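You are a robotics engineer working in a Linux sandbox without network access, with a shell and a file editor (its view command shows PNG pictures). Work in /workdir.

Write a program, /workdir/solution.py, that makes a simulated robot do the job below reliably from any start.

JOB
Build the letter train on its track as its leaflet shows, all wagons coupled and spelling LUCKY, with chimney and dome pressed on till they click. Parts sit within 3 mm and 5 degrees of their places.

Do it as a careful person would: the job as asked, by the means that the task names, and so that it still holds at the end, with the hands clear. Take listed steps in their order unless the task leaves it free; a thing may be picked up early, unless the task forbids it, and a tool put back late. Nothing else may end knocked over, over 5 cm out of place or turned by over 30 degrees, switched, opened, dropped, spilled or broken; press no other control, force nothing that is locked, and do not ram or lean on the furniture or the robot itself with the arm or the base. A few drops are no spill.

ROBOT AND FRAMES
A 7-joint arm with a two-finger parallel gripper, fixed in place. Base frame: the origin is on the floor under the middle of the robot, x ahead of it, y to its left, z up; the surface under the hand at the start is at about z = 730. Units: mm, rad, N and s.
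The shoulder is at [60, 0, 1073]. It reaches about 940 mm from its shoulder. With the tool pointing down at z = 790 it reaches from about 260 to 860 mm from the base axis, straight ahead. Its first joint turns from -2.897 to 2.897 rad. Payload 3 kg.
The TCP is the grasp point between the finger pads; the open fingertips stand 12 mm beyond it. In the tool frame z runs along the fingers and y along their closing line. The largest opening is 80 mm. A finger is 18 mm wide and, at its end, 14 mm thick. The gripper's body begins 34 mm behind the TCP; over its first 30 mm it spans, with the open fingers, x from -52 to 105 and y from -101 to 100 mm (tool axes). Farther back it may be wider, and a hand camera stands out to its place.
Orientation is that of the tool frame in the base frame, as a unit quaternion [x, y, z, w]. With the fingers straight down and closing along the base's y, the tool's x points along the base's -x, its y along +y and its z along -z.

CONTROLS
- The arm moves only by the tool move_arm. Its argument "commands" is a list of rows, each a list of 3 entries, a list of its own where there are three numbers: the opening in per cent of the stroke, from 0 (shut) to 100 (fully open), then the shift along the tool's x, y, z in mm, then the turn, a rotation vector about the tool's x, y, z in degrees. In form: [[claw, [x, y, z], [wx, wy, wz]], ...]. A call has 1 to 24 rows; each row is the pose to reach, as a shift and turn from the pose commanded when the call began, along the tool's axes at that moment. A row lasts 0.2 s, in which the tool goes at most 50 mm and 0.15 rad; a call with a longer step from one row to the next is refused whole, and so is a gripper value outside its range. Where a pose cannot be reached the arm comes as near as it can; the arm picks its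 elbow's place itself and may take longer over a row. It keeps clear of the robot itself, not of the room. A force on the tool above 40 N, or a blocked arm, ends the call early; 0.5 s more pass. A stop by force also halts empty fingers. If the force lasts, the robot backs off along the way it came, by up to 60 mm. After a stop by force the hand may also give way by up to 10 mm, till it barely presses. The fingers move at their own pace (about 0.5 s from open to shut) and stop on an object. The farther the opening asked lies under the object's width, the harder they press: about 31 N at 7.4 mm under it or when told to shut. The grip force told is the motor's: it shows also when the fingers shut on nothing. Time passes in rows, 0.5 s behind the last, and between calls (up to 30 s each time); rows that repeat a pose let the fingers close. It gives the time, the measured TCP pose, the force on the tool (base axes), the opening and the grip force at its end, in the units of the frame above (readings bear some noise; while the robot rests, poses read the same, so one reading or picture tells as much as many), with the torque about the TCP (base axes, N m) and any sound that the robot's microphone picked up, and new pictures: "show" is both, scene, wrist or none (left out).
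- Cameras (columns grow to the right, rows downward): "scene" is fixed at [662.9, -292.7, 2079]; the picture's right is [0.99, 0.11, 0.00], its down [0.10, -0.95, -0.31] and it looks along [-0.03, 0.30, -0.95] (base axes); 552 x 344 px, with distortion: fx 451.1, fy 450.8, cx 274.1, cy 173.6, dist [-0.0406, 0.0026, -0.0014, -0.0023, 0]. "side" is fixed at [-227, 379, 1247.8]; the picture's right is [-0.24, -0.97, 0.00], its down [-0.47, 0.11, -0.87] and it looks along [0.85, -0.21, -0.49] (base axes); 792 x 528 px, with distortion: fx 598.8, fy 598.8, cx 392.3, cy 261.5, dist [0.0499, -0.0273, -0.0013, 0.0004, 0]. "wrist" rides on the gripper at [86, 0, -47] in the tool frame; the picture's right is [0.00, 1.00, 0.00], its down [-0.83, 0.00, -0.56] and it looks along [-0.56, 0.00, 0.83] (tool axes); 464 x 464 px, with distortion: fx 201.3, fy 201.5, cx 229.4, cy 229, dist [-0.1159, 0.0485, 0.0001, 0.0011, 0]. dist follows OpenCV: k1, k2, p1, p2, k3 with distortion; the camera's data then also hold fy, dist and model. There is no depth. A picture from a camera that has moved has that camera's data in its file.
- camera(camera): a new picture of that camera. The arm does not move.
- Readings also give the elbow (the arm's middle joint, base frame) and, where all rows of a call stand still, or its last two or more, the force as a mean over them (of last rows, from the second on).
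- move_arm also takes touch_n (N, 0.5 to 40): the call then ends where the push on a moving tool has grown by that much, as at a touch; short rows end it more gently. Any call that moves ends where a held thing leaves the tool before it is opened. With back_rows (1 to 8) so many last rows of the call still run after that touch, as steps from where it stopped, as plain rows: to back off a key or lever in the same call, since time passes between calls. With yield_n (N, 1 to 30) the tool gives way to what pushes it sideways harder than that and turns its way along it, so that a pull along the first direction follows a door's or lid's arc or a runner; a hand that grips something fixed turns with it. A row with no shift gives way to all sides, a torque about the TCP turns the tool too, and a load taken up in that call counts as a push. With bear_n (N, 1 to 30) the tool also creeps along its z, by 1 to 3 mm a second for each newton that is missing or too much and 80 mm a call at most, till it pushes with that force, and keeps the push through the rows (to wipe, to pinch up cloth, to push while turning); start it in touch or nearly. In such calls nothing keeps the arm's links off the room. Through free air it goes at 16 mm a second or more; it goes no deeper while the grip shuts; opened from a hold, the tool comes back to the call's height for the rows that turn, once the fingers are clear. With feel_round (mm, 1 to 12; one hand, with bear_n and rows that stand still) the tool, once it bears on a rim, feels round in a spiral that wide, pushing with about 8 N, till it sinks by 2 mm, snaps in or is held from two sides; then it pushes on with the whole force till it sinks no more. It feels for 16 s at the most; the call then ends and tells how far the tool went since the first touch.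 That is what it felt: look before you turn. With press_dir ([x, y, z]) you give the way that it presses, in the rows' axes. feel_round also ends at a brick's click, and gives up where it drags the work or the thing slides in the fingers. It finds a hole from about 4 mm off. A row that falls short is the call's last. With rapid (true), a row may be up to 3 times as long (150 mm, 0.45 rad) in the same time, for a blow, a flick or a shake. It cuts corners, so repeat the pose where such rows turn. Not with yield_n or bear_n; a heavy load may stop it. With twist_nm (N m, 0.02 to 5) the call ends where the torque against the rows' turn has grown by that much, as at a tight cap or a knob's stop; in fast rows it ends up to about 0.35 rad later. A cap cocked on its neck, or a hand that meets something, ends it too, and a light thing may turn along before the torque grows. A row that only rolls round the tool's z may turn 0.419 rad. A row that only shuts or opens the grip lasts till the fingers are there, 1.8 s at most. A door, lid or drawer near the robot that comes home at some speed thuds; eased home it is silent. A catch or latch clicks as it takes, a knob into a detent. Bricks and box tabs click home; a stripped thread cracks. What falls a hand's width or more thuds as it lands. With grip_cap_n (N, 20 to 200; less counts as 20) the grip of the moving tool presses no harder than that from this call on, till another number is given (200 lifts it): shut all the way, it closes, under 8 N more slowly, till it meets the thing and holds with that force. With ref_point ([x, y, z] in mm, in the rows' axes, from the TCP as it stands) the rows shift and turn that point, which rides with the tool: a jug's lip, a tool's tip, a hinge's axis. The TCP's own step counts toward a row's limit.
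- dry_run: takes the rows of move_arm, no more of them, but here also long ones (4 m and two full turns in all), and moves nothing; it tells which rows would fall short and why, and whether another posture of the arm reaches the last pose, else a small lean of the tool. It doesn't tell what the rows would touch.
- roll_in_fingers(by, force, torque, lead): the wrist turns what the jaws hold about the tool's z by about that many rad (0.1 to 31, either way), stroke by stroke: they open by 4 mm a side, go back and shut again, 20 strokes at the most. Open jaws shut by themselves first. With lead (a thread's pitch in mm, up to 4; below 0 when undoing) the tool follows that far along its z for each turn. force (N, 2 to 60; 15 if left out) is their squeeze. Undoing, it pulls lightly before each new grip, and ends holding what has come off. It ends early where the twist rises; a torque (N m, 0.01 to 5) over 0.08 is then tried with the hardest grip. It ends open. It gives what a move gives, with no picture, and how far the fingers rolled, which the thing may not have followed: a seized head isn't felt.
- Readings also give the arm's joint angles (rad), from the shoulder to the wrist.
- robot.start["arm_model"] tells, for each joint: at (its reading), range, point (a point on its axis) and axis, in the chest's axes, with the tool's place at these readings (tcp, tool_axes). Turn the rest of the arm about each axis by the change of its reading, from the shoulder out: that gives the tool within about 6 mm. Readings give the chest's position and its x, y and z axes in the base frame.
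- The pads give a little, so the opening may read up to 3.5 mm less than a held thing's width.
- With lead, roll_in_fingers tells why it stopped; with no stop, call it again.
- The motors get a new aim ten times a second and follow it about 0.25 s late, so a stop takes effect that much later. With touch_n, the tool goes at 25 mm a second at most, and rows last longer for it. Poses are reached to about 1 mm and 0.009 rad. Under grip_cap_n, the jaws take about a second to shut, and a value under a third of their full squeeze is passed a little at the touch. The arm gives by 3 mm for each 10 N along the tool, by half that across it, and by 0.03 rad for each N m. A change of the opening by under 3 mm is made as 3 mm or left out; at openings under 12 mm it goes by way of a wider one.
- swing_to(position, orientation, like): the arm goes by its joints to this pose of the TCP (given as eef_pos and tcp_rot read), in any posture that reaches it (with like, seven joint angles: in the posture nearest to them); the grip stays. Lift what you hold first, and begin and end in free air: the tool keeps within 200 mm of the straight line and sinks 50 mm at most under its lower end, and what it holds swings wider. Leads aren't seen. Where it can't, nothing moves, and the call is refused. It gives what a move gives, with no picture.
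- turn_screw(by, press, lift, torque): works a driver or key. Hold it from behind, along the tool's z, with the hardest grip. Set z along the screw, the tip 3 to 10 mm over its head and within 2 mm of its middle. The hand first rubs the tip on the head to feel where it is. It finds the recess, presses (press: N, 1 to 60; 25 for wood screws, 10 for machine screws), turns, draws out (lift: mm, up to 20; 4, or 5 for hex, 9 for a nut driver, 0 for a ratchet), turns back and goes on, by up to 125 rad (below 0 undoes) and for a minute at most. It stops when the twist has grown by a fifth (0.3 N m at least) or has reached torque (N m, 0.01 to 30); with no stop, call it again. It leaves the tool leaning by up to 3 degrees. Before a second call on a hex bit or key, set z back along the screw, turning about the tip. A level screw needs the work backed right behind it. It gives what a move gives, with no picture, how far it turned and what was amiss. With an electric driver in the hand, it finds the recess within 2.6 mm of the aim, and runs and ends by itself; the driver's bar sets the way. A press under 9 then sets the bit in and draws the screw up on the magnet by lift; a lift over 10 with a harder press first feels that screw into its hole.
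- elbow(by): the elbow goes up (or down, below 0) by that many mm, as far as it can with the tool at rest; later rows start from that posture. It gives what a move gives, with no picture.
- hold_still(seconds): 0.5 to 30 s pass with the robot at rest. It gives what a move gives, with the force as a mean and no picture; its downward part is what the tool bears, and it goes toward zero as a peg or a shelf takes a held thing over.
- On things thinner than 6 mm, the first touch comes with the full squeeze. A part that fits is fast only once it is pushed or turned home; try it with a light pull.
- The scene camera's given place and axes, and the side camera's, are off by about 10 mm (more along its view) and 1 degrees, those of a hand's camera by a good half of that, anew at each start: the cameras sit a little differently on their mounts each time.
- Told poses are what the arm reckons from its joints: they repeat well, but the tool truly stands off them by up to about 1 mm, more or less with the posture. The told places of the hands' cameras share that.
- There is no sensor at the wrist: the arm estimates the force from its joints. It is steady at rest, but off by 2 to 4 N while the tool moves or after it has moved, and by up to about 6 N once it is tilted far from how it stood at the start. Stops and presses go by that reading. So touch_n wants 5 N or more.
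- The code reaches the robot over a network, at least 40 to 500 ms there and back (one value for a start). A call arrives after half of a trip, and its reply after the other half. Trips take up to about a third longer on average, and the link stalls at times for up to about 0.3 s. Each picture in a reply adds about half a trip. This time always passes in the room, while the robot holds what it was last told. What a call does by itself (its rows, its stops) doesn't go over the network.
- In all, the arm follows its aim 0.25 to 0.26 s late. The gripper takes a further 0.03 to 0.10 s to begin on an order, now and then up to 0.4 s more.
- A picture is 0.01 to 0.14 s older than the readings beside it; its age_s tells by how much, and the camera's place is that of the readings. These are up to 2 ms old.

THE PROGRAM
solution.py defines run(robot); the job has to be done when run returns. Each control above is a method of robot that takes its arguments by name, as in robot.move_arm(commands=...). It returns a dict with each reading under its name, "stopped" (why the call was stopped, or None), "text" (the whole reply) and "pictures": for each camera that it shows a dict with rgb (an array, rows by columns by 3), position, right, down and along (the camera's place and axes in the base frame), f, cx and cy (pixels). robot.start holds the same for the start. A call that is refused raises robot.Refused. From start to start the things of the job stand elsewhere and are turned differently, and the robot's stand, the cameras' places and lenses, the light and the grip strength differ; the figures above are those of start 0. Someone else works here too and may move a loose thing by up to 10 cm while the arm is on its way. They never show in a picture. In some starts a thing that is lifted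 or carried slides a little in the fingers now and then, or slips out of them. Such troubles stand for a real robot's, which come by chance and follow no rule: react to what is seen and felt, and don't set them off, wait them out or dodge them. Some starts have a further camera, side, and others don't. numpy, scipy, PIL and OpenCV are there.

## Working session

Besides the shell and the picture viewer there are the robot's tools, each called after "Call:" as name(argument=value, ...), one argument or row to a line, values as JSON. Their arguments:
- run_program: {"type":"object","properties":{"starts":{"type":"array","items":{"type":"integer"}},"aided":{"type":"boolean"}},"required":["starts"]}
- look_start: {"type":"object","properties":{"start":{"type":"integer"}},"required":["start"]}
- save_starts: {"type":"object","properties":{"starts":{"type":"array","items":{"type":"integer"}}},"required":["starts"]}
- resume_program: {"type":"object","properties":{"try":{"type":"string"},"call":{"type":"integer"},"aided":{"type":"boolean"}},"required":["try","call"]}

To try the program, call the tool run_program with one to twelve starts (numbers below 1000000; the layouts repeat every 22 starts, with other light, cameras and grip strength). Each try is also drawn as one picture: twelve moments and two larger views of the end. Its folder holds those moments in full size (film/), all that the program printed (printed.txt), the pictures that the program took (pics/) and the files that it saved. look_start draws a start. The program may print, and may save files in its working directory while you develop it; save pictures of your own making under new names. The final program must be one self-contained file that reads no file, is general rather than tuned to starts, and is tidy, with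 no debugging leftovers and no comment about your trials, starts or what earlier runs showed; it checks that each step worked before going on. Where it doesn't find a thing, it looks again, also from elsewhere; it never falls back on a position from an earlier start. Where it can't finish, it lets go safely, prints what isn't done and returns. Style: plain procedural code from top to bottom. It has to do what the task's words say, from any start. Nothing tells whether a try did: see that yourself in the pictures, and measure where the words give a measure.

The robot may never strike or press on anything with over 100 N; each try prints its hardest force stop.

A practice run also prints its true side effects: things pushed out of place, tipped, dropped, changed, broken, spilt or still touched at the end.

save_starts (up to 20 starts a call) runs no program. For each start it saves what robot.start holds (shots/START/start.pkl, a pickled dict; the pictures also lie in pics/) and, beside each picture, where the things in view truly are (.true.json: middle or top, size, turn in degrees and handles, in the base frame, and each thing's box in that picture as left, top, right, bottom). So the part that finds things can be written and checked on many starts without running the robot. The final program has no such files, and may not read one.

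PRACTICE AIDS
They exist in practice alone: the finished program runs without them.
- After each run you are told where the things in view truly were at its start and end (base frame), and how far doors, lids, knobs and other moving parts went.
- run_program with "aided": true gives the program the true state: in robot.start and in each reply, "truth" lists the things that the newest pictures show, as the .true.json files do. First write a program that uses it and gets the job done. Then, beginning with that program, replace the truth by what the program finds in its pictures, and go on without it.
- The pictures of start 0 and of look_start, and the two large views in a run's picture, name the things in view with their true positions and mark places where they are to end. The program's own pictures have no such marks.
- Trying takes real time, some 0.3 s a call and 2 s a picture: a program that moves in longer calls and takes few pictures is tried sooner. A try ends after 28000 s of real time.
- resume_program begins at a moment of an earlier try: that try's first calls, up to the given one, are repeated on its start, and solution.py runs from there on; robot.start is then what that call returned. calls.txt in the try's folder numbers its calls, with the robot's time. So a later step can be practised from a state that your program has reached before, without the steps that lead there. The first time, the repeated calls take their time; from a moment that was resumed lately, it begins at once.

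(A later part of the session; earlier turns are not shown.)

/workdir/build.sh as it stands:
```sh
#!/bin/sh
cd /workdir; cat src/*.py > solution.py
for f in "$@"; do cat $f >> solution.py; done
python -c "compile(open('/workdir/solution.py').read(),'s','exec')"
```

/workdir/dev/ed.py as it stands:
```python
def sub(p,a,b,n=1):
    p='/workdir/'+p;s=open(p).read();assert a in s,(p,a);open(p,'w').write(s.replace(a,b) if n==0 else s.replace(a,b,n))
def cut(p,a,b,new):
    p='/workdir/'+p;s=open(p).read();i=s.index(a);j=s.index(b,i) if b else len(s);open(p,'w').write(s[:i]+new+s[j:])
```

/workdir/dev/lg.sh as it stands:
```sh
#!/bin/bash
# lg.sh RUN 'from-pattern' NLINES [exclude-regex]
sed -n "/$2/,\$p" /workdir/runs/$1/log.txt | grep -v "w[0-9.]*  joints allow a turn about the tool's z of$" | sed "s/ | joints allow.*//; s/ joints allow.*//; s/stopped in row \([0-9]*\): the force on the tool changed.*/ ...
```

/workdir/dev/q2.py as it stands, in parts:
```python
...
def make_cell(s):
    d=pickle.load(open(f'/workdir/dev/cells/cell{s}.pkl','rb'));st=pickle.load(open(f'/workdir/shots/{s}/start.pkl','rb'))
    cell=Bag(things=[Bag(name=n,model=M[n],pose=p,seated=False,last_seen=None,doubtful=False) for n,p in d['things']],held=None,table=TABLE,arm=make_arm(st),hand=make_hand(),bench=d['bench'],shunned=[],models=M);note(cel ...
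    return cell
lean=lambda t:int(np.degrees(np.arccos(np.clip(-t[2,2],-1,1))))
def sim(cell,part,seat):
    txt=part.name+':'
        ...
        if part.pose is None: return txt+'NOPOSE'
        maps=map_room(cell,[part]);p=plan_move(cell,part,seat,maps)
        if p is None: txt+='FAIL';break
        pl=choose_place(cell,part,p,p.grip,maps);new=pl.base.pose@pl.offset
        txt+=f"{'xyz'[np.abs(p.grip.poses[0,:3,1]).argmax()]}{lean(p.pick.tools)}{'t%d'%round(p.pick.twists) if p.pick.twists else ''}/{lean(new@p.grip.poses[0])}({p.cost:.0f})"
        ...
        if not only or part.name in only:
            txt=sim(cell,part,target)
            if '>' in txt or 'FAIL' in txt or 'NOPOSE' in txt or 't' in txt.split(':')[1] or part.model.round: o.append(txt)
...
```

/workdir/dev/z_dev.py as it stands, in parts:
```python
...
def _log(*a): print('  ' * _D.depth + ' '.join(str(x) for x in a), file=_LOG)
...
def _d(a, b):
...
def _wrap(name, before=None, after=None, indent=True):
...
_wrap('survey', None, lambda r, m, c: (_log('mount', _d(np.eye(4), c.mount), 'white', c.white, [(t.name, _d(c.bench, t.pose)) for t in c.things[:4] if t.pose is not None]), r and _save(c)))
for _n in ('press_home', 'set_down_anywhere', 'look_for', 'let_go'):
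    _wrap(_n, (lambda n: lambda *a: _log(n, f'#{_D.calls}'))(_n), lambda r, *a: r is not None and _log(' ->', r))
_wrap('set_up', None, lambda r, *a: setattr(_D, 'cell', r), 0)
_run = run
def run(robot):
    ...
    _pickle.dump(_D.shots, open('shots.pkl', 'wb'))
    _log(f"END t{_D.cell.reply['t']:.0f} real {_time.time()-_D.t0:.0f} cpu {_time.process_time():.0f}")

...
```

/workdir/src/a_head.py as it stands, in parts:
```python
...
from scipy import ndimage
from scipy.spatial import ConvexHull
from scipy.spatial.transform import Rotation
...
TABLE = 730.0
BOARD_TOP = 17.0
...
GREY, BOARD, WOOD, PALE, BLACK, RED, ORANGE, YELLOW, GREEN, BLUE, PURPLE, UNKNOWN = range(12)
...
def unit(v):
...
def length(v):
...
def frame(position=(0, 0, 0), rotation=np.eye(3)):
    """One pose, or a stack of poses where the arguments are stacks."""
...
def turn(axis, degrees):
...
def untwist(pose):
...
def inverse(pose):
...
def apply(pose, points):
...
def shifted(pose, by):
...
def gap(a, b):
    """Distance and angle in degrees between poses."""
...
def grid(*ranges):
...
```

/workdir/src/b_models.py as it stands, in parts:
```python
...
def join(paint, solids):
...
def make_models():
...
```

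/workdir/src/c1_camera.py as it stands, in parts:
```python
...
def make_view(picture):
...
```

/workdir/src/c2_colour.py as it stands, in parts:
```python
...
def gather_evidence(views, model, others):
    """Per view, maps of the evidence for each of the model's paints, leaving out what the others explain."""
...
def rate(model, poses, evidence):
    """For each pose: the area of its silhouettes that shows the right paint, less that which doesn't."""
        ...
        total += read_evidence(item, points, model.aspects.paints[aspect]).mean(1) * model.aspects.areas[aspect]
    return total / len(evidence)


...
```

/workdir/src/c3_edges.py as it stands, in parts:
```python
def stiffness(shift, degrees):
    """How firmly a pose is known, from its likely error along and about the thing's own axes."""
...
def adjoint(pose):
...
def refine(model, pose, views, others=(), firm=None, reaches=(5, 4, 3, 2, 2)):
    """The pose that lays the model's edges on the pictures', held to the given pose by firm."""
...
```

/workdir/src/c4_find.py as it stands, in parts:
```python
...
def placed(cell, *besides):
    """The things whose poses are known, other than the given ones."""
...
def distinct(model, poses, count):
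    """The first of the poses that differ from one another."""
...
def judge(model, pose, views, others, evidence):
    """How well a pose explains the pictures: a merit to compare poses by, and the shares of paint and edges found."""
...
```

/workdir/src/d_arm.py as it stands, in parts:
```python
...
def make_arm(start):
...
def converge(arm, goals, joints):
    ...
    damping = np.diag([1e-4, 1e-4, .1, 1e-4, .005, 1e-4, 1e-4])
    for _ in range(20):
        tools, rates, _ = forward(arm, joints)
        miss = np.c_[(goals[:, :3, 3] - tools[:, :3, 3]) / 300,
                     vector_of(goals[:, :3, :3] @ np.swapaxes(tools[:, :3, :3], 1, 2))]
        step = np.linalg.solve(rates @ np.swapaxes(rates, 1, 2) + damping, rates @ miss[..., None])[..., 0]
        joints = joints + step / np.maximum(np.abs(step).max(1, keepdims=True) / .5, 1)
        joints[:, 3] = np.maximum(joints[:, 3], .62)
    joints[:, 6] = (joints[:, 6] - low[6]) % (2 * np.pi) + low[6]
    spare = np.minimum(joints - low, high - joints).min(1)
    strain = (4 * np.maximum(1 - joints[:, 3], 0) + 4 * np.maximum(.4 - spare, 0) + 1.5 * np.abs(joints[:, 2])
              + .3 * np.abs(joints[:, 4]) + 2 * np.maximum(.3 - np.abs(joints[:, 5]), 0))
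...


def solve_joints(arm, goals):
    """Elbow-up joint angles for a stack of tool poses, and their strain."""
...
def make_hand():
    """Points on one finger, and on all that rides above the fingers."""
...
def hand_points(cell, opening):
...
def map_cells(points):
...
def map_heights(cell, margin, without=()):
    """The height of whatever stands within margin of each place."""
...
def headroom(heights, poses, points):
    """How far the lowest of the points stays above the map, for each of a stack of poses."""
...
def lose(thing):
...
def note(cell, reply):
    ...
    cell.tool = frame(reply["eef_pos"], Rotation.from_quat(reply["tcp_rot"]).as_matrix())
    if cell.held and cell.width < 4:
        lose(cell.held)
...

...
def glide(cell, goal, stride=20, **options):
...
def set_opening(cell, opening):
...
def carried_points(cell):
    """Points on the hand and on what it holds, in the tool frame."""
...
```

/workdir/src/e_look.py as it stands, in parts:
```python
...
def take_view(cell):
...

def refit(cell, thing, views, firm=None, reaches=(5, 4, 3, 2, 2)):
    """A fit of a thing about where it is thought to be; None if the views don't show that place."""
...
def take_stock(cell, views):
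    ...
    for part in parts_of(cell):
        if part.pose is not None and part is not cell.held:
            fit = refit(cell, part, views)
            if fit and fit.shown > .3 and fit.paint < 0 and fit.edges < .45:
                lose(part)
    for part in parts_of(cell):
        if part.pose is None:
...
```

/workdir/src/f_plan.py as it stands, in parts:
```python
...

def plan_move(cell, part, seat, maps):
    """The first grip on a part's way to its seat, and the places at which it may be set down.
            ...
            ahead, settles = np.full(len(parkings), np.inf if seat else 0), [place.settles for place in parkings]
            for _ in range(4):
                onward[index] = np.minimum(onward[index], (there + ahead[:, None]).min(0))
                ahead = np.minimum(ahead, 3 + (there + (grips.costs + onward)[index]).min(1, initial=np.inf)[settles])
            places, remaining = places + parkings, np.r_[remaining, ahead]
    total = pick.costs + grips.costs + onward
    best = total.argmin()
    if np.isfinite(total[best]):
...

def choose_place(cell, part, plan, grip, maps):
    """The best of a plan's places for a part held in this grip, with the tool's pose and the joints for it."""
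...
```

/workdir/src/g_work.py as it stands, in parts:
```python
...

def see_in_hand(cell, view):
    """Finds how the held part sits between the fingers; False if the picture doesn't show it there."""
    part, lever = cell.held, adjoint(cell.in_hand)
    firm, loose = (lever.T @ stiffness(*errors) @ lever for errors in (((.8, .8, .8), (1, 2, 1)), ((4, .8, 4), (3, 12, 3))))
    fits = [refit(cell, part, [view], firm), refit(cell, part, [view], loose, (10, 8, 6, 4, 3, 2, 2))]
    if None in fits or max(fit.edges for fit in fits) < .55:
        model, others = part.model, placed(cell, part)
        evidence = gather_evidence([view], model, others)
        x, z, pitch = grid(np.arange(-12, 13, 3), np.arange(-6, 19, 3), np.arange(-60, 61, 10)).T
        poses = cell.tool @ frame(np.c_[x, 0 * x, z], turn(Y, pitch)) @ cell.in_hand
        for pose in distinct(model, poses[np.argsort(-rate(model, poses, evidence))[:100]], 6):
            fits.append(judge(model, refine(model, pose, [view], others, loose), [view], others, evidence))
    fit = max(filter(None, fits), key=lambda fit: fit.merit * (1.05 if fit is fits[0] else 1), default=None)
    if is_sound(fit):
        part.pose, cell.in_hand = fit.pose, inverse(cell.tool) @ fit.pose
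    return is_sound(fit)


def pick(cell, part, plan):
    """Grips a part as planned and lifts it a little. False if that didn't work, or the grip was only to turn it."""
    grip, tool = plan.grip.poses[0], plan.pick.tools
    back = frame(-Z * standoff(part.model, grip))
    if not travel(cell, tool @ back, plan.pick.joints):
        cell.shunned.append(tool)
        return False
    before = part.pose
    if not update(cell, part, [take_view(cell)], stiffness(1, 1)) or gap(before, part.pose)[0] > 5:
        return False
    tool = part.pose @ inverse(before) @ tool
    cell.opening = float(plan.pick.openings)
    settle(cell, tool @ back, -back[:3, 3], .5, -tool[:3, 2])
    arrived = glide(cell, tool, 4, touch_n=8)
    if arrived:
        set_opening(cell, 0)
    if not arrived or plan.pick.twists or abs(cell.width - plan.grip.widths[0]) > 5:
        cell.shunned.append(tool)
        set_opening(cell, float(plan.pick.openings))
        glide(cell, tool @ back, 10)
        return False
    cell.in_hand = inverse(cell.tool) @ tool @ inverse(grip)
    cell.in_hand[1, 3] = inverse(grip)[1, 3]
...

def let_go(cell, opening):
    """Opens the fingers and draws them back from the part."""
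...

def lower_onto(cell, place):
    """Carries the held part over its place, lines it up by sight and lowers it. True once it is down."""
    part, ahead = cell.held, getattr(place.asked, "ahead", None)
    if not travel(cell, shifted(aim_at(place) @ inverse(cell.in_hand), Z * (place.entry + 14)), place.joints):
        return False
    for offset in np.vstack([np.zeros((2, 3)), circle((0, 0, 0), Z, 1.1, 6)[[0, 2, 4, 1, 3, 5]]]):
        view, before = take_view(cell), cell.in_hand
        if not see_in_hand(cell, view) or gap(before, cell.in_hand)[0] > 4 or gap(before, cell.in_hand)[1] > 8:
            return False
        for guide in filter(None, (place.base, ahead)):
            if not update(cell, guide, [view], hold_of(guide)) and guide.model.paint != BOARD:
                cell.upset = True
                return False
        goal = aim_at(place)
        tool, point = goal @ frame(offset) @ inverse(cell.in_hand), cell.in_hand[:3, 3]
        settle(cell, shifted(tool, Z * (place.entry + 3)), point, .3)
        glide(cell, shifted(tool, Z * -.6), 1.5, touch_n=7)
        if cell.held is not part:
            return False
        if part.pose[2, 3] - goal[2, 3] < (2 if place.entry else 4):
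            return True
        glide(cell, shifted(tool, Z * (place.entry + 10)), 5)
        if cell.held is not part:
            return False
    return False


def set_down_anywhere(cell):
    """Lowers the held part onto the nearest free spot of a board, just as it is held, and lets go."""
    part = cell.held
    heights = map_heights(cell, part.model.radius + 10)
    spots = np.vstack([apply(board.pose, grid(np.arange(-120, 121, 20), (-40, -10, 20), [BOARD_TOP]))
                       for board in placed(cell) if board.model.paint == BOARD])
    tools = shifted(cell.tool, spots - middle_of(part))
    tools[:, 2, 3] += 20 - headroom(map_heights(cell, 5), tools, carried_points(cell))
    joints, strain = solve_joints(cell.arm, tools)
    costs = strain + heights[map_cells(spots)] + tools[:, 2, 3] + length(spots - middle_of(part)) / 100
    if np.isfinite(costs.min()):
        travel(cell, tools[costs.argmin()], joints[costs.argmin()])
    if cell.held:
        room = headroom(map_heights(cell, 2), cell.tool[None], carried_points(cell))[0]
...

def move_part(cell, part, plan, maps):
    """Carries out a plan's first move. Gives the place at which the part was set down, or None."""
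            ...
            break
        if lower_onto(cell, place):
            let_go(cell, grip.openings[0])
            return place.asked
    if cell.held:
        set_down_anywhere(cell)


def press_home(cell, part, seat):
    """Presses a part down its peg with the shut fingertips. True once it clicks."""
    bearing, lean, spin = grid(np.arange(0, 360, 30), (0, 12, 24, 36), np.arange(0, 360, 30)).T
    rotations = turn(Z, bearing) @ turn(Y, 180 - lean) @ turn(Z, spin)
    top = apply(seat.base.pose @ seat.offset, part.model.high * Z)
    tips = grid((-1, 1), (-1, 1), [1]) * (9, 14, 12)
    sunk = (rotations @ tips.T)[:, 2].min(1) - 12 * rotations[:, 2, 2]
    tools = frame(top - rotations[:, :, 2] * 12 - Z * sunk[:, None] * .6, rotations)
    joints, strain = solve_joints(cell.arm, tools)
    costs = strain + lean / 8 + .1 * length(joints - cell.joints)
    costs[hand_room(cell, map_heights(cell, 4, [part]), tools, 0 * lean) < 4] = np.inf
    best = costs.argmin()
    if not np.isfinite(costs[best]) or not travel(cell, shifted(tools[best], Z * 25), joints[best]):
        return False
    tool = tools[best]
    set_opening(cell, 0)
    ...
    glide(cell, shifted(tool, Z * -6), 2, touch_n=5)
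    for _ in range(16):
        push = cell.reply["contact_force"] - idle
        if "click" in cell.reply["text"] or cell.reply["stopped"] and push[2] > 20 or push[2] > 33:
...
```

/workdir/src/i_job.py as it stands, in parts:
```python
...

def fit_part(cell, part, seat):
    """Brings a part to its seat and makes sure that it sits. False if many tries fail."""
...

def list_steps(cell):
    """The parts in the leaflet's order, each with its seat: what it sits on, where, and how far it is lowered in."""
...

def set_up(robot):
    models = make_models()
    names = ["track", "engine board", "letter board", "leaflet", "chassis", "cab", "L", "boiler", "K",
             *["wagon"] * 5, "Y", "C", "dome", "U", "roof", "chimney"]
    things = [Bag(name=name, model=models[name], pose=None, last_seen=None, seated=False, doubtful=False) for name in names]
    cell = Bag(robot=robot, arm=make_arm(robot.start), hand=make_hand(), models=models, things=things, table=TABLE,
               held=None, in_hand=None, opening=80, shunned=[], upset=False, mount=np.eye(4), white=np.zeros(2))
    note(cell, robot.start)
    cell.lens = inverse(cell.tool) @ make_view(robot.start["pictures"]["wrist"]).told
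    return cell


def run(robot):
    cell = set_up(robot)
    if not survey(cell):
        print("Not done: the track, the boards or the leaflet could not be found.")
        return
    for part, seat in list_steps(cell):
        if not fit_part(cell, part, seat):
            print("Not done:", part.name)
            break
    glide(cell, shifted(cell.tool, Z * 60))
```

```bash
cd /workdir; dev/sm.sh 014; dev/lg.sh 014_start0 '== L' 70; dev/lg.sh 014_start4 '== chimney' 60 'refit\|settle' | tail -32
```

```text
014_start0 | chassis x0.6 | wagon 1pecks x-0.3 | wagon x-0.4 | wagon x-1.2 | wagon 2picks lost:wagon x-1.1 | wagon x-0.5 | boiler | cab | roof | chimney | dome | L 2picks 14pecks 1setdown | U | C | K | Y | END t1533 real 1765 cpu 116 
014_start14 | chassis x0.2 | wagon x0.4 | wagon x-0.6 | wagon x-0.6 | wagon 2pecks x-0.1 | wagon 2picks 1pecks x-0.5 | boiler | cab 9picks 8setdown | roof | chimney 0picks FAIL | END t1037 real 1209 cpu 119 
014_start15 | chassis x-0.2 | wagon x0.2 | wagon x0.2 | wagon x-0.2 | wagon x-0.1 | wagon x-0.5 | boiler | cab | roof | chimney | dome | L | U | C | K | Y | END t1127 real 1276 cpu 107 
014_start4 | chassis x0.7 | wagon x0.7 | wagon x-0.4 | wagon x-0.6 | wagon x-0.8 | wagon 2picks x-0.0 | boiler | cab | roof | chimney | dome | L | U | C 2picks | K 1pecks | Y | END t1251 real 1463 cpu 119 
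014_start6 | chassis x0.3 | wagon x0.9 | wagon x0.6 | wagon x-0.2 | wagon x-1.3 | wagon 2picks x-0.8 | boiler | cab | roof 1pecks lost:roof,roof,roof | chimney | dome | L | U | C | K | Y 2picks | END t1431 real 1581 cpu 132 
014_start9 | chassis lost:chassis x0.1 | wagon x-0.7 | wagon x0.5 | wagon x-0.9 | wagon x-1.9 | wagon 3picks x-1.9 | boiler | cab | roof | chimney | dome | L | U 3picks | C | K | Y | END t1337 real 1504 cpu 131 
== L #429 t960 real 1096
  examine L #429
    refit L pic131x3 m248 p1.00 s0.69 e0.79 [ 0.13 -0.17  0.24] [ 0.  -0.   0.1]
   -> True [719.5  27.  768.2] up [ 0. -0.  1.] [ 0.13 -0.17  0.24] [ 0.  -0.   0.1]
  plan L cost 2.9 y[ 0. -1.  0.] z[-0.26  0.   -0.97] at[-0.3  0.  20.3] w13.7 o27 tw0 lean 14 q[ 0.    0.87  0.01  1.54  0.21  0.94 -2.54] 
  pick #435
    refit L pic132x1 m205 p0.99 s0.38 e0.86 [-0.27 -0.1  -0.01] [ 0.3  0.2 -0.3]
    settle 1 [ 0.37 -0.02  0.28] 0.24
   -> True width 13.8 for 13.7
    refit L pic133x1 m90 p1.00 s0.26 e0.63 [ 0.13 -0.28 -0.15] [ 0.3 -1.1 -0. ]
    refit L pic133x1 m93 p1.00 s0.26 e0.65 [ 0.28 -0.34 -0.47] [ 0.2 -2.1  0.1]
  in hand True [ 0.2  -0.38 -0.21] [-0.3 -1.1  0. ]
  place wagon [-0.  0. 28.] up[ 0. -0.  1.] lean 15 q[ 0.49  0.72  0.01  1.76  0.36  0.78 -2.14]
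  lower #443
      refit L pic134x1 m43 p1.00 s0.06 e0.54 [ 1.16 -0.07  0.46] [-0.3 -0.7  0.9]
      refit L pic134x1 m45 p1.00 s0.05 e0.56 [ 1.67 -0.15  0.7 ] [-0.5 -0.7  1.3]
    in hand True [-1.16 -0.03  1.04] [ 0.8 -0.7  1.1]
    refit wagon pic134x1 m327 p0.92 s0.56 e0.85 [-0.67 -0.19  0.06] [ 0.  -0.2 -0.4]
    settle 1 [0.22 0.05 0.03] 0.31
    #447 t1005 move_arm z805.9 F[-0.4 -1.6 -0.3] w13.5 TOUCH
      refit L pic135x1 m36 p1.00 s0.04 e0.53 [ 0.26  0.14 -0.09] [ 0.1 -0.7  0. ]
      refit L pic135x1 m30 p1.00 s0.04 e0.49 [1.12 0.28 0.25] [ 0.6 -1.  -1.7]
    in hand True [-0.04  0.09 -0.1 ] [-0.1 -0.7  0.1]
    refit wagon pic135x1 m320 p0.89 s0.55 e0.86 [-0.17 -0.03 -0.03] [ 0.  -0.1 -0. ]
    settle 4 [-0.16  0.02  0.15] 0.33
    #454 t1017 move_arm z805.8 F[-0.9 -0.8  1.6] w13.5 TOUCH
      refit L pic136x1 m36 p1.00 s0.04 e0.52 [ 0.59 -0.19 -0.09] [-0.1  0.2 -0.2]
      refit L pic136x1 m36 p1.00 s0.04 e0.52 [ 1.59 -0.59  0.26] [-0.8 -0.1  0.4]
    in hand True [-0.65 -0.13  0.12] [ 0.   0.2 -0.3]
    refit wagon pic136x1 m314 p0.88 s0.55 e0.85 [ 0.12  0.03 -0.02] [-0.   0.  -0.2]
    settle 5 [0.07 0.42 0.58] 0.31
    #462 t1030 move_arm z805.6 F[-0.2 -3.4 -0.9] w13.5 TOUCH
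      refit L pic137x1 m37 p1.00 s0.04 e0.52 [-0.43  0.13  0.18] [ 0.2  0.  -0. ]
      refit L pic137x1 m39 p1.00 s0.04 e0.54 [0.56 0.21 0.6 ] [ 0.6 -0.3 -1.8]
    in hand True [0.46 0.05 0.05] [-0.2  0.   0.1]
    refit wagon pic137x1 m314 p0.90 s0.55 e0.84 [-0.04  0.02  0.07] [-0.  -0.1  0.1]
    settle 2 [-0.07 -0.08  0.49] 0.21
    #467 t1038 move_arm z806.0 F[-0.7 -2.1 -0.1] w13.5 TOUCH
      refit L pic138x1 m35 p1.00 s0.04 e0.52 [-0.12  0.13  0.31] [ 0.1 -0.3 -0.3]
      refit L pic138x1 m34 p1.00 s0.04 e0.51 [-0.22  0.17  0.21] [ 0.2 -0.4 -0.5]
    in hand True [0.3  0.09 0.23] [-0.2 -0.3 -0.3]
    refit wagon pic138x1 m321 p0.90 s0.55 e0.85 [-0.09  0.39  0.06] [-0.1  0.2  0.2]
    settle 5 [-0.51 -0.1  -0.26] 0.26
    #475 t1051 move_arm z805.7 F[-0.1 -2.1  1.6] w13.5 TOUCH
      refit L pic139x1 m35 p1.00 s0.04 e0.52 [ 0.35 -0.3   0.2 ] [-0.4  0.3  0.4]
      refit L pic139x1 m36 p1.00 s0.04 e0.52 [ 0.48 -0.44  0.27] [-0.7  0.3  0.8]
    in hand True [-0.37 -0.17  0.34] [0.5 0.3 0.3]
    refit wagon pic139x1 m326 p0.91 s0.56 e0.86 [ 0.15 -0.12  0.12] [ 0.1  0.  -0.1]
    settle 2 [-0.04  0.    0.12] 0.29
    #480 t1058 move_arm z806.4 F[-1.4 -0.6  1.5] w13.5 TOUCH
      refit L pic140x1 m34 p1.00 s0.04 e0.52 [ 0.19  0.31 -0.4 ] [ 0.3  0.1 -0.1]
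      refit L pic140x1 m32 p1.00 s0.04 e0.50 [4.55 0.66 1.25] [ 0.9 -1.2 -2.7]
    in hand True [-0.32  0.22 -0.32] [-0.3  0.1 -0. ]
    refit wagon pic140x1 m319 p0.89 s0.55 e0.86 [ 0.03  0.2  -0.19] [-0. -0.  0.]
    settle 5 [0.23 0.64 0.22] 0.29
    #488 t1072 move_arm z805.9 F[-1.2 -1.5  1.2] w13.5 TOUCH
      refit L pic141x1 m34 p1.00 s0.04 e0.50 [-0.47 -0.04 -0.38] [ 0.3  0.  -0. ]
      refit L pic141x1 m34 p1.00 s0.04 e0.51 [ 2.49 -0.39  1.31] [-0.4  0.4 -0.6]
    in hand True [ 0.31 -0.13 -0.49] [-0.2  0.1  0. ]
    refit wagon pic141x1 m321 p0.89 s0.56 e0.86 [ 0.06 -0.14 -0.04] [-0.1 -0.2 -0.1]
    settle 4 [ 0.16 -0.01  0.19] 0.11
    #495 t1083 move_arm z805.7 F[-1.3 -0.7  2. ] w13.5 TOUCH
   -> False [ 0.55 -0.41 19.99] [0.1 0.  0.1]
    refit L pic142x1 m34 p1.00 s0.05 e0.51 [-0.09 -0.03 -0.1 ] [ 0.1 -0.1 -0.3]
    refit L pic142x1 m37 p1.00 s0.04 e0.53 [ 1.21 -0.67  0.54] [-0.8 -0.3  0.1]
  in hand True [-0.92 -0.39  0.82] [ 0.8 -0.3 -0.2]
  place wagon [-0.  0. 28.] up[ 0. -0.  1.] lean 17 q[ 0.49  0.72  0.01  1.75  0.42  0.79 -2.16]
  lower #497
      refit L pic143x1 m56 p0.99 s0.08 e0.61 [ 1.24 -0.24 -0.1 ] [-0.1 -2.7 -0.2]
      refit L pic143x1 m58 p0.99 s0.08 e0.62 [ 1.85 -0.06 -0.07] [ 0.3 -3.3 -0.6]
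  examine dome #380
    travel True [0.5 0.2] q [ 1.87  0.48  0.    2.22  0.04  0.42 -0.52] now [ 1.09  0.65  0.73  2.17 -0.8   0.58  0.05]
    travel True [0.9 0.3] q [ 1.88  0.45  0.    2.25  0.04  0.47 -2.61] now [ 0.81  0.86  1.03  2.17 -1.07  0.83 -1.89]
   -> True [-98.  518.5 756.6] up [-0.  0.  1.] [-0.34  0.15  1.02] [-0.3  0.4 -0.2]
  plan dome cost 3.3 y[0. 1. 0.] z[ 0.  0. -1.] at[ 3.   0.  14.6] w17.1 o26 tw0 lean 0 q[ 1.87  0.56  0.    2.21  0.01  0.37 -1.33] places 
  pick #386
    travel True [0.8 0.6] q [ 1.87  0.56  0.    2.21  0.01  0.37 -1.33] now [ 0.98  0.74  0.83  2.16 -0.93  0.66 -0.72]
   -> True width 15.7 for 17.1
  in hand True [ 1.82  0.38 -1.57] [-0.  -2.6  0.3]
  place boiler [11.  0. 41.] up[0. 0. 1.] lean 2 q[ 1.56  0.78  0.    1.53  0.05  0.82 -1.62]
  lower #394
    travel True [1.  0.2] q [ 1.56  0.78  0.    1.53  0.05  0.82 -1.62] now [ 0.95  0.96  0.81  1.49 -0.73  1.   -1.21]
    in hand True [-1.91 -0.18  1.8 ] [ 0.6  1.6 -0.1]
   -> True [-0.14 -0.07 -0.69] [ 0.  -0.3  0.1]
  let_go #402
  examine dome #404
    travel True [0.5 0.3] q [ 1.56  0.7  -0.    1.55 -0.    0.92 -3.15] now [ 0.82  1.04  1.02  1.5  -0.93  1.18 -2.69]
   -> True [ 66.  710.  824.9] up [0.01 0.01 1.  ] [ 0.52 -0.16 -0.73] [ 0.5 -0.4  2.7]
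  press_home #412
    travel True [0.7 0.3] q [ 1.56  0.77 -0.    1.52 -0.    0.85 -3.15] now [ 0.85  1.06  1.01  1.46 -0.94  1.15 -2.7 ]
    #418 t863 move_arm z846.8 F[-3.   1.   0.4] w0.0 TOUCH
    #422 t867 move_arm z845.5 F[ 0.3 -0.3 17. ] w0.0  heard: snap
   -> False
  examine dome #429
    travel True [0.7 0.2] q [ 1.57  0.71  0.    1.55  0.01  0.92 -2.89] now [ 0.86  1.01  0.96  1.5  -0.86  1.15 -2.45]
   -> True [ 65.3 709.6 823.7] up [0.02 0.01 1.  ] [ 0.82  0.35 -1.21] [ 0.2 -1.1 -2.5]
== done [-0.21 -0.51  0.73] [  2.6  -0.9 178.6]
== L #436 t889 real 1042
  examine L #436
   -> True [485.4 595.3 768.2] up [0. 0. 1.] [-0.04 -0.26  0.15] [-0.1 -0.   0.3]
  plan L cost 2.8 y[0. 1. 0.] z[-0.26  0.   -0.97] at[-0.3  0.  20.3] w13.7 o27 tw0 lean 14 q[0.9  1.1  0.01 1.11 0.22 1.11 0.79] places 1 0
  pick #442
```

```bash
cd /workdir; grep -h -o "heard:.*" runs/0*/log.txt | sort | uniq -c; grep -h "in hand True" runs/014*/log.txt | python -c "
import sys,re,numpy as np
A=np.array([[float(x) for x in re.findall(r'-?\d+\.?\d*',l)] for l in sys.stdin]);d=np.linalg.norm(A[:,:3],axis=1);a=np.linalg.norm(A[:,3:],axis=1)
print(len(A),np.percentile(d,[50,80,95]));np.set_printoptions(suppress=True);print(A[(d>2)|(a>4)])"; ls runs/014_start0 | head -20; head -c 1500 runs/014_start0/printed.txt
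```

```text
     10 heard: snap | joints allow a turn about the tool's z of | heard
      1 heard: thud
240 [0.51160803 0.78354329 2.14019359]
[[ -2.27   0.46   2.13  -0.5    0.3   -0.9 ]
 [  2.01   0.11  -0.68  -0.4    2.9    0.6 ]
 [  3.07   0.39  -2.61   1.3    0.3    2.2 ]
 [ -0.69   0.18  -0.15   0.     7.2    0.1 ]
 [  1.82   0.38  -1.57  -0.    -2.6    0.3 ]
 [ -1.91  -0.18   1.8    0.6    1.6   -0.1 ]
 [ -1.57   0.41   1.88  -0.3    2.3   -0.4 ]
 [ -2.56  -0.02   0.97  -0.2   -2.6    0.4 ]
 [  2.65  -0.3   -2.     0.5   -2.7   -0.1 ]
 [ -2.39   0.17   2.12  -0.2    0.5    0.1 ]
 [  0.44  -0.14 -22.33  -0.    -2.1    0.3 ]
 [  0.63  -0.34  -1.34   0.8    6.9   -0.2 ]
 [ -1.76   0.08   2.62  -0.1    0.2    0.1 ]
 [  0.33  -0.25  -3.69   0.7    4.1    0.6 ]
 [  2.     0.58  -4.09   1.9    0.3    1.1 ]]
calls.txt
cell.pkl
film
film.png
log.txt
pics
printed.txt
shots.pkl
solution.py
```

```bash
cd /workdir; python - <<'EOF'
import sys;sys.path.insert(0,'dev')
from ed import *
# ---- planner
cut('src/f_plan.py','def plan_move','def choose_place','''def direct_costs(cell, part, seat, maps):
    """For each grip: how the part would be picked, and the cost of taking it on to its seat."""
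    grips = grips_of(part.model)
    onward = rate_grips(cell, part.model, poses_of([seat]), grips, maps).costs[0] if seat else grips.costs + np.inf
    return rate_picks(cell, part, grips, maps, (0,)), onward


def plan_move(cell, part, seat, maps, keep_off=None):
    """The first grip on a part's way to its seat, and the places at which it may be set down.

    Where one grip can't take it there, the way leads over the boards, where the part is gripped anew.
    Without a seat, the part is just put out of the way, far from the point keep_off.
    """
    model, places = part.model, [seat] if seat else []
    pick, onward = direct_costs(cell, part, seat, maps)
    grips, remaining = model.grips, np.zeros(len(places))
    if (pick.costs + grips.costs + onward).min() > 9:
        pick = rate_picks(cell, part, grips, maps, (0,) if model.round else (0, -15, 15, -30, 30, -45, 45))
        parkings = parking_places(cell, part)
        if parkings and np.isfinite(pick.costs).any():
            index = shortlist(model, [np.isfinite(pick.costs), np.isfinite(onward)])
            there = rate_grips(cell, model, poses_of(parkings), some(grips, index), maps, rough=True).costs
            ahead = np.array([np.inf if seat else 3 - place.entry / 4 for place in parkings])
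            if keep_off is not None:
                ahead[length(poses_of(parkings)[:, :3, 3] - keep_off) < 220] = np.inf
            for _ in range(4 if seat else 0):
                leaving = 3 + (there + (grips.costs + onward)[index]).min(1, initial=np.inf)
                ahead = np.minimum(ahead, leaving[[place.settles for place in parkings]])
                onward[index] = np.minimum(onward[index], (there + ahead[:, None]).min(0))
            onward[index] = np.minimum(onward[index], (there + ahead[:, None]).min(0))
            places, remaining = places + parkings, np.r_[remaining, ahead]
    total = pick.costs + grips.costs + onward
    best = total.argmin()
    if np.isfinite(total[best]):
        return Bag(grip=some(grips, [best]), pick=some(pick, best), cost=total[best], places=places, remaining=remaining)


def blockers(cell, part, seat):
    """The loose parts that would be in the hand's way, if the part were moved as though they weren't there."""
    loose = [other for other in parts_of(cell) if other.pose is not None and not other.seated and other is not part]
    maps = map_room(cell, [part] + loose)
    plan = plan_move(cell, part, seat, maps)
    if plan is None:
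        return []
    place = choose_place(cell, part, plan, plan.grip, maps)
    ends = np.array([plan.pick.tools, place.base.pose @ place.offset @ plan.grip.poses[0]])
    tools = np.vstack([ends @ frame(-back * Z) for back in (0, 25, 55)])
    points = np.vstack([hand_points(cell, plan.pick.openings), apply(inverse(plan.grip.poses[0]), part.model.probes.points)])
    hand = apply(tools, points).reshape(-1, 3)

    def touched(other):
        outline = apply(other.pose, other.model.probes.points)
        return (outline[:, 2] + 3 > np.array([hand[near, 2].min(initial=np.inf) for near in
                                              KDTree(hand[:, :2]).query_ball_point(outline[:, :2], 7)])).any()
    return list(filter(touched, loose))


''')
sub('src/a_head.py','import ConvexHull','import ConvexHull, KDTree')
sub('src/f_plan.py','''            for _ in range(4 if seat else 0):
                leaving = 3 + (there + (grips.costs + onward)[index]).min(1, initial=np.inf)
                ahead = np.minimum(ahead, leaving[[place.settles for place in parkings]])
                onward[index] = np.minimum(onward[index], (there + ahead[:, None]).min(0))
            onward[index] = np.minimum(onward[index], (there + ahead[:, None]).min(0))
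''','''            for _ in range(4):
                if seat:
                    leaving = 3 + (there + (grips.costs + onward)[index]).min(1, initial=np.inf)
                    ahead = np.minimum(ahead, leaving[[place.settles for place in parkings]])
                onward[index] = np.minimum(onward[index], (there + ahead[:, None]).min(0))
''')
# ---- arm
sub('src/d_arm.py','''    if cell.held and cell.width < 4:''','''    cell.clicked |= any(sound in reply["text"] for sound in ("snap", "click"))
    if cell.held and cell.width < 4:''')
# ---- look
sub('src/e_look.py','''def refit(''','''def is_belied(fit):
    """Whether the pictures show the place of a thing, and not the thing."""
    return fit is not None and fit.shown > .3 and fit.paint < 0 and fit.edges < .45


def refit(''')
sub('src/e_look.py','''        if part.pose is not None and part is not cell.held:
            fit = refit(cell, part, views)
            if fit and fit.shown > .3 and fit.paint < 0 and fit.edges < .45:
                lose(part)
''','''        if part.pose is not None and part is not cell.held and is_belied(refit(cell, part, views)):
            lose(part)
''')
sub('src/c2_colour.py','return total / len(evidence)','return total / max(len(evidence), 1)')
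# ---- work
cut('src/g_work.py','def see_in_hand','def let_go','''def see_in_hand(cell, view):
    """Finds how the held part sits between the fingers; False if the picture doesn't show it there.

    One picture tells little along its line of sight, so the part is taken to be as gripped unless it has clearly slid.
    """
    part, lever = cell.held, adjoint(cell.gripped)
    firm, loose = (lever.T @ stiffness(*errors) @ lever for errors in (((.8, .8, .8), (1, 1.5, 1)), ((4, .8, 4), (3, 12, 3))))
    sight = unit(part.model.middle - apply(inverse(cell.gripped) @ cell.lens, np.zeros(3)))
    depth = np.r_[sight, np.cross(part.model.middle, sight)] / .08
    part.pose = cell.tool @ cell.gripped
    fits = [refit(cell, part, [view], firm + np.outer(depth, depth)), refit(cell, part, [view], loose, (10, 8, 6, 4, 3, 2, 2))]
    if None in fits or max(fit.edges for fit in fits) < .55:
        model, others = part.model, placed(cell, part)
        evidence = gather_evidence([view], model, others)
        x, z, pitch = grid(np.arange(-12, 13, 3), np.arange(-6, 19, 3), np.arange(-60, 61, 10)).T
        poses = cell.tool @ frame(np.c_[x, 0 * x, z], turn(Y, pitch)) @ cell.gripped
        for pose in distinct(model, poses[np.argsort(-rate(model, poses, evidence))[:100]], 6):
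            fits.append(judge(model, refine(model, pose, [view], others, loose), [view], others, evidence))
    fit = max(filter(None, fits), key=lambda fit: fit.merit + 20 * fit.edges * (fit is fits[0]), default=None)
    if is_sound(fit):
        cell.in_hand = inverse(cell.tool) @ fit.pose
        cell.gripped = cell.gripped if fit is fits[0] else cell.in_hand
    part.pose = cell.tool @ cell.in_hand
    return is_sound(fit)


def pick(cell, part, plan):
    """Grips a part as planned and lifts it a little. False if that didn't work."""
    grip, tool = plan.grip.poses[0], plan.pick.tools
    back = frame(-Z * standoff(part.model, grip))
    if not travel(cell, tool @ back, plan.pick.joints):
        cell.shunned.append(tool)
        return False
    before = part.pose
    if not update(cell, part, [take_view(cell)], stiffness(1, 1)) or gap(before, part.pose)[0] > 5:
        return False
    tool = part.pose @ inverse(before) @ tool
    cell.opening = float(plan.pick.openings)
    settle(cell, tool @ back, -back[:3, 3], .5, -tool[:3, 2])
    arrived = glide(cell, tool, 4, touch_n=8)
    if arrived:
        set_opening(cell, 0)
    if not arrived or abs(cell.width - plan.grip.widths[0]) > (2.5 if plan.pick.twists else 5):
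        cell.shunned.append(tool)
        set_opening(cell, float(plan.pick.openings))
        glide(cell, tool @ back, 10)
        return False
    cell.in_hand = inverse(cell.tool) @ tool @ inverse(grip)
    cell.in_hand[1, 3] = inverse(grip)[1, 3]
    cell.held, cell.gripped, part.seated = part, cell.in_hand, False
    glide(cell, shifted(cell.tool, Z * 25), 5)
    return cell.held is part


''')
cut('src/g_work.py','def lower_onto','def move_part','''def lower_onto(cell, place):
    """Carries the held part over its place, lines it up by sight and lowers it. True once it is down.

    Where it lands on a rim, it is raised and tried a little to one side.
    """
    part, ahead = cell.held, getattr(place.asked, "ahead", None)
    if not travel(cell, shifted(aim_at(place) @ inverse(cell.in_hand), Z * (place.entry + 14)), place.joints):
        return False
    across = unit(cell.tool[:3, 1] * (1, 1, 0))
    for along, aside in ((0, 0), (0, 0), (1.4, 0), (-1.4, 0), (0, 1.2), (0, -1.2), (2.8, 0), (-2.8, 0)):
        view, before = take_view(cell), cell.in_hand
        if not see_in_hand(cell, view) or gap(before, cell.in_hand)[0] > 4 or gap(before, cell.in_hand)[1] > 8:
            return False
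        for guide in filter(None, (place.base, ahead)):
            fit = refit(cell, guide, [view], hold_of(guide))
            guide.pose = fit.pose if is_sound(fit) else guide.pose
            cell.upset |= is_belied(fit) and guide.model.paint != BOARD
        if cell.upset:
            return False
        goal = aim_at(place)
        tool = shifted(goal, along * np.cross(Z, across) + aside * across) @ inverse(cell.in_hand)
        settle(cell, shifted(tool, Z * (place.entry + 3)), cell.in_hand[:3, 3], .3)
        glide(cell, shifted(tool, Z * -.6), 1.5, touch_n=7)
        if cell.held is not part:
            return False
        if part.pose[2, 3] - goal[2, 3] < (2 if place.entry else 4):
            return True
        glide(cell, shifted(tool, Z * (place.entry + 10)), 5)
        if cell.held is not part:
            return False
    return False


def draw_up(cell, part, place):
    """Moves a wagon that has just been coupled, and with it those ahead, to its own place along the track."""
    along = place.base.pose[:3, 0]
    for _ in range(4):
        miss = (place.base.pose @ place.offset - part.pose)[:3, 3] @ along
        if abs(miss) > .9 and cell.held:
            glide(cell, shifted(cell.tool, np.clip(miss, -1.5, 1.5) * along + .3 * Z), 1, touch_n=7)


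def set_down_anywhere(cell):
    """Lowers the held part onto the nearest roomy spot of a board or the table, just as it is held, and lets go."""
    part = cell.held
    spots = np.vstack([apply(board.pose, grid(np.arange(-110, 111, 20), (-45, -15, 15), [BOARD_TOP]))
                       for board in placed(cell) if board.model.paint == BOARD]
                      + [apply(cell.bench, grid(np.arange(-400, 401, 25), (-360, -335), [0]))])
    crowding = sum(map_heights(cell, part.model.radius + margin)[map_cells(spots)] - spots[:, 2] for margin in (6, 16, 30))
    tools = shifted(cell.tool, spots - middle_of(part))
    tools[:, 2, 3] += 20 - headroom(map_heights(cell, 5), tools, carried_points(cell))
    joints, strain = solve_joints(cell.arm, tools)
    costs = strain + crowding / 5 + (TABLE + BOARD_TOP - spots[:, 2]) / 10 + length(spots - middle_of(part)) / 200
    if np.isfinite(costs.min()):
        travel(cell, tools[costs.argmin()], joints[costs.argmin()])
    if cell.held:
        room = headroom(map_heights(cell, 2), cell.tool[None], carried_points(cell))[0]
        glide(cell, shifted(cell.tool, -Z * max(room + 1, 0)), 2, touch_n=6)
    if cell.held:
        let_go(cell, min(cell.width + 14, 80))


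''')
sub('src/g_work.py','''        if lower_onto(cell, place):
            let_go(cell, grip.openings[0])
            return place.asked
    if cell.held:
        set_down_anywhere(cell)

''','''        if lower_onto(cell, place):
            if getattr(place.asked, "ahead", None):
                draw_up(cell, part, place)
            if cell.held:
                let_go(cell, grip.openings[0])
            return place.asked
    if cell.held:
        set_down_anywhere(cell)


def put_aside(cell, part, keep_off=None):
    """Puts a part out of the way, on one of the boards."""
    for _ in range(3):
        if (part.pose is not None or look_for(cell, part)) and examine(cell, part):
            maps = map_room(cell, [part])
            plan = plan_move(cell, part, None, maps, keep_off)
            if plan and move_part(cell, part, plan, maps):
                examine(cell, part, True)
                return

''')
sub('src/g_work.py','''    """Presses a part down its peg with the shut fingertips. True once it clicks."""''','''    """Presses a part down its peg with the shut fingertips, till it clicks or the push is as hard as it may be."""''')
sub('src/g_work.py','''joints[best]):
        return False
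    tool = tools[best]''','''joints[best]):
        return
    tool = tools[best]''')
cut('src/g_work.py','''    for _ in range(16):
        push''',None,'''    for _ in range(20):
        push = cell.reply["contact_force"] - idle
        if cell.clicked or cell.reply["stopped"] and push[2] > 20 or push[2] > 35 or cell.tool[2, 3] < tool[2, 3] - 6:
            break
        glide(cell, shifted(cell.tool, push * (.25, .25, 0) - 2.5 * Z), 4)
    for _ in range(2):
        glide(cell, shifted(tool, Z * 25), 8)


''')
# ---- job
cut('src/i_job.py','def fit_part','def list_steps','''def take_easiest(cell, wagon, seat):
    """The wagons are alike: lets this one stand for the loose one that is easiest to bring to the seat."""
    def cost(other):
        pick, onward = direct_costs(cell, other, seat, map_room(cell, [other]))
        return min((pick.costs + other.model.grips.costs + onward).min(), 30 - 10 * np.isfinite(pick.costs).any())

    loose = [other for other in named(cell, "wagon") if other.pose is not None and not other.seated]
    easiest = min(loose, key=cost, default=wagon)
    (wagon.pose, wagon.last_seen), (easiest.pose, easiest.last_seen) = (easiest.pose, easiest.last_seen), (wagon.pose, wagon.last_seen)


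def fit_part(cell, part, seat):
    """Brings a part to its seat and makes sure that it sits. False if many tries fail, or what it sits on has moved."""
    target, place, presses, stuck = Bag(**vars(seat)), None, 0, 0
    target.offset = seat.offset @ frame(Z * 3.5 * part.model.round)
    cell.upset, cell.clicked = False, part.latched
    if part.name == "wagon" and (part.pose is None or misfit(part, seat)[0] > 20):
        take_easiest(cell, part, seat)
    for _ in range(14):
        if cell.upset or stuck == 3 or part.pose is None and not look_for(cell, part):
            break
        views = examine(cell, part, place is target)
        if not views:
            continue
        if misfit(part, seat)[0] < 20:
            update(cell, seat.base, views, hold_of(seat.base))
        distance, angle = misfit(part, seat)
        part.latched = part.model.round and cell.clicked and distance < 5.5
        if distance < 2.2 and angle < 3.5 and part.latched == part.model.round:
            part.seated = True
            break
        if part.model.round and distance < 5.5 and angle < 4 and presses < 3:
            press_home(cell, part, seat)
            presses += 1
        elif not part.latched:
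            maps = map_room(cell, [part])
            plan = plan_move(cell, part, target, maps)
            if plan:
                cell.clicked, presses = False, 0
                place = move_part(cell, part, plan, maps)
            else:
                stuck += 1
                for other in blockers(cell, part, target):
                    put_aside(cell, other, middle_of(part))
    return part.seated


def review(cell, track, steps):
    """Looks the train over. What no longer sits is marked, and what rests on it or hangs behind it is taken off."""
    def sits(part, seat):
        return part.pose is not None and misfit(part, seat)[0] < 2.7 and misfit(part, seat)[1] < 4.5

    find_track(cell, track)
    views = [view for x in (-180, -40, 80, 190) for view in inspect(cell, apply(track.pose, (x, 0, 60)), 180, 2)]
    resting = []
    for part, seat in steps:
        if part.seated and not all(other.seated for other in (seat.base, seat.ahead) if other and other is not track):
            part.seated = False
            resting.append(part)
        elif part.seated and not (update(cell, part, views) and sits(part, seat)):
            part.seated = any(part.pose is not None and examine(cell, part) and sits(part, seat) for _ in range(2))
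    if any(part.latched for part in resting):
        return False
    for part in reversed(resting):
        put_aside(cell, part)
    return True


def build(cell, steps):
    """Goes through the steps, with the track drawn within reach for as long as it takes."""
    track = named(cell, "track")[0]
    home, shift = track.pose[:3, 3], needed_shift(cell, track)
    work = apply(track.pose, shift)
    for _ in range(4):
        if shift.any() and not all(part.seated for part, _ in steps):
            move_track(cell, track, work, 15)
        if all(part.seated or fit_part(cell, part, seat) for part, seat in steps) and shift.any():
            move_track(cell, track, home, 15)
        if not review(cell, track, steps) or all(part.seated for part, _ in steps):
            break
    if shift.any() and not move_track(cell, track, home, 35):
        print("Not done: the track is not back in its place.")


''')
cut('src/i_job.py','def set_up',None,'''def set_up(robot):
    models = make_models()
    names = ["track", "engine board", "letter board", "leaflet", "chassis", "cab", "L", "boiler", "K",
             *["wagon"] * 5, "Y", "C", "dome", "U", "roof", "chimney"]
    things = [Bag(name=name, model=models[name], pose=None, last_seen=None, seated=False, latched=False, doubtful=False)
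              for name in names]
    cell = Bag(robot=robot, arm=make_arm(robot.start), hand=make_hand(), models=models, things=things, table=TABLE,
               held=None, in_hand=None, gripped=None, opening=80, shunned=[], upset=False, clicked=False,
               mount=np.eye(4), white=np.zeros(2))
    note(cell, robot.start)
    cell.lens = inverse(cell.tool) @ make_view(robot.start["pictures"]["wrist"]).told
    return cell


def run(robot):
    cell = set_up(robot)
    try:
        if survey(cell):
            build(cell, list_steps(cell))
        else:
            print("The track, the boards or the leaflet could not be found.")
    except robot.Refused as refusal:
        print("The robot refused a move:", refusal)
        if cell.held:
            set_down_anywhere(cell)
    glide(cell, shifted(cell.tool, Z * max(TABLE + 230 - cell.tool[2, 3], 1)))
    undone = [part.name for part in parts_of(cell) if not part.seated]
    print("Not done: " + ", ".join(undone) if undone else "The train is built.")
''')
# ---- dev
sub('dev/z_dev.py',"for _n in ('press_home', 'set_down_anywhere', 'look_for', 'let_go'):","for _n in ('press_home', 'set_down_anywhere', 'look_for', 'let_go', 'put_aside', 'review', 'move_track', 'push_track', 'find_track', 'draw_up'):")
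sub('dev/z_dev.py',"_wrap('set_up',","""_wrap('blockers', None, lambda r, *a: _log('blockers', [t.name for t in r]), 0)
_wrap('needed_shift', None, lambda r, *a: _log('needed shift', r), 0)
_wrap('find_track', lambda c, t: t.pose, lambda r, m, c, t: _log('track moved', _d(m, t.pose), 'at', _d(c.bench, t.pose)), 0)
_wrap('push_track', lambda c, t, s: _log('shift', s), None, 0)
_wrap('review', None, lambda r, m, c, t, steps: (_log('REVIEW', ' | '.join(f'{p.name} {p.seated} ' + ('' if p.pose is None or s.base.pose is None else str(untwist(inverse(s.base.pose @ s.offset) @ p.pose)[:3].round(1))) for p, s in steps))), 0)
_wrap('set_up',""")
sub('dev/q2.py',"doubtful=False)","doubtful=False,latched=False)")
sub('dev/q2.py',"models=M);note","models=M,clicked=False);note")
sub('dev/q2.py',"        if p is None: txt+='FAIL';break\n","""        if p is None and seat and hop<2:
            B=blockers(cell,part,seat);txt+='blocked{'+' '.join(sim(cell,b,None,middle_of(part)) for b in B)+'}'
            if B: continue
        if p is None: txt+='FAIL';break
""")
sub('dev/q2.py',"def sim(cell,part,seat):","def sim(cell,part,seat,off=None):")
sub('dev/q2.py',"plan_move(cell,part,seat,maps)","plan_move(cell,part,seat,maps,off)")
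sub('dev/q2.py',"            txt=sim(cell,part,target)","            if part.name=='wagon': take_easiest(cell,part,seat)\n            txt=sim(cell,part,target)")
EOF
cd dev; export OMP_NUM_THREADS=1 OPENBLAS_NUM_THREADS=1; (python q2.py 0 1 2 3 4 5 6 7 8 9 10 > /tmp/qa.txt 2>&1 &) ; timeout 570 python q2.py 11 12 13 14 15 16 17 18 19 20 21 > /tmp/qb.txt 2>&1; sleep 5; cat /tmp/qa.txt /tmp/qb.txt
```

```text
0 29 s chimney:y22/59(7) dome:y16/15(4)
1 21 s chimney:y37/45(11) dome:y1/0(3)
2 36 s chimney:y36/45(12) dome:y2/0(3) C:x2/2(21)>[-0.0]x32/60(14)>[slot]y0/0(2)
3 19 s shift[-70.   0.] wagon:x50/44(16)>[1.0]y14/15(3) chimney:y23/60(7) dome:y1/0(3)
4 23 s wagon:x4/29(13)>[1.0]y29/30(5) chimney:y23/60(7) dome:y0/0(3) C:y30t-30/30(14)
5 25 s shift[-100.    0.] chimney:y30/38(16)>[-0.4]y23/60(7) dome:y0/0(3)
6 27 s wagon:x11/15(11)>[1.0]y0/0(3) chimney:y23/59(7) dome:y2/0(3) Y:x2/2(15)>[-0.0]x62/29(9)
7 22 s wagon:y29/30(13)>[1.0]y14/15(4) chimney:y14/30(5) dome:y1/0(3)
8 19 s shift[240.   0.] wagon:y29t30/30(10) chimney:y23/60(7) dome:y14/15(6)
9 26 s wagon:y15t15/14(15)>[1.0]y0/0(3) chimney:y6/74(7) dome:y0/0(4) U:x13/12(21)>[-0.0]x47/45(7)
10 27 s chimney:y22/59(7) dome:y0/0(4) C:x13/12(17)>[-0.0]x32/60(9)
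11 71 s shift[-180.    0.] wagon:blocked{boiler:x0/0(3) C:x29/62(12) dome:y0/0(6)}y29t-45/60(27)>[1.0]y14/15(4) roof:y11t45/14(10) chimney:z6/6(15)>[0.1]y23/60(7) dome:y0/0(4)
12 30 s chimney:y7/75(8) dome:y30/33(12)>[0.9]y0/0(3)
13 36 s shift[-140.    0.] aside Y:x13/44(9) aside chimney:y14/53(7) wagon:y44/45(16)>[1.0]y15/14(3) chimney:y23/59(7) dome:y0/0(3)
14 22 s wagon:y26t15/29(8) chimney:y39/45(13) dome:y1/0(4)
15 16 s chimney:y23/60(6) dome:y0/0(4)
16 20 s shift[  0. -40.] aside L:x12/12(7) chimney:y6/75(7) dome:y3/0(6)
17 26 s shift[160.   0.] chimney:y23/60(7) dome:y1/0(4) C:x30/29(11)>[slot]y0/0(2)
18 43 s boiler:x4/5(10)>[0.4]x54/14(5) chimney:y21/60(7) dome:y18/14(22)>[-0.5]y29/33(12)>[0.9]y0/0(3)
19 38 s chimney:y22/59(6) dome:y15/11(17)>[0.9]y0/0(3) C:x2/2(19)>[-0.0]x32/59(13)>[slot]y0/0(2)
20 39 s chimney:y21/60(8) dome:y17/11(17)>[0.9]y0/0(4) Y:x34/2(16)>[-0.0]x62/30(9)
21 35 s wagon:y15t15/14(9) chimney:y22/60(7) dome:y47/15(11) K:x3/60(15)>[slot]y0/0(2)
```

```bash
cd /workdir; python - <<'EOF'
import sys;sys.path.insert(0,'dev')
from ed import *
sub('src/f_plan.py','''    ends = np.array([plan.pick.tools, place.base.pose @ place.offset @ plan.grip.poses[0]])
''','''    ends = np.array([plan.pick.tools] + [place.base.pose @ place.offset @ plan.grip.poses[0]] * (place.asked is seat))
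''')
sub('dev/z_dev.py',"cpu {_time.process_time():.0f}\")","cpu {_time.process_time():.0f} rss {__import__('resource').getrusage(0).ru_maxrss>>10}\")")
EOF
cd dev; python - <<'EOF'
import sys,resource
sys.argv=['x','11','18']
exec(open('q2.py').read())
print(resource.getrusage(0).ru_maxrss>>10)
EOF
cd ..; ./build.sh dev/z_dev.py; free -m
```

```text
11 57 s shift[-180.    0.] wagon:blocked{C:x29/62(12)}y29t-45/60(27)>[1.0]y14/15(4) roof:y11t45/14(10) chimney:z6/6(15)>[0.1]y23/60(7) dome:y0/0(3)
18 43 s boiler:x4/5(10)>[0.4]x54/14(5) chimney:y21/60(7) dome:y18/14(22)>[-0.5]y29/33(12)>[0.9]y0/0(3)
341
               total        used        free      shared  buff/cache   available
Mem:            3984         344        3542          13         326        3640
Swap:              0           0           0
```

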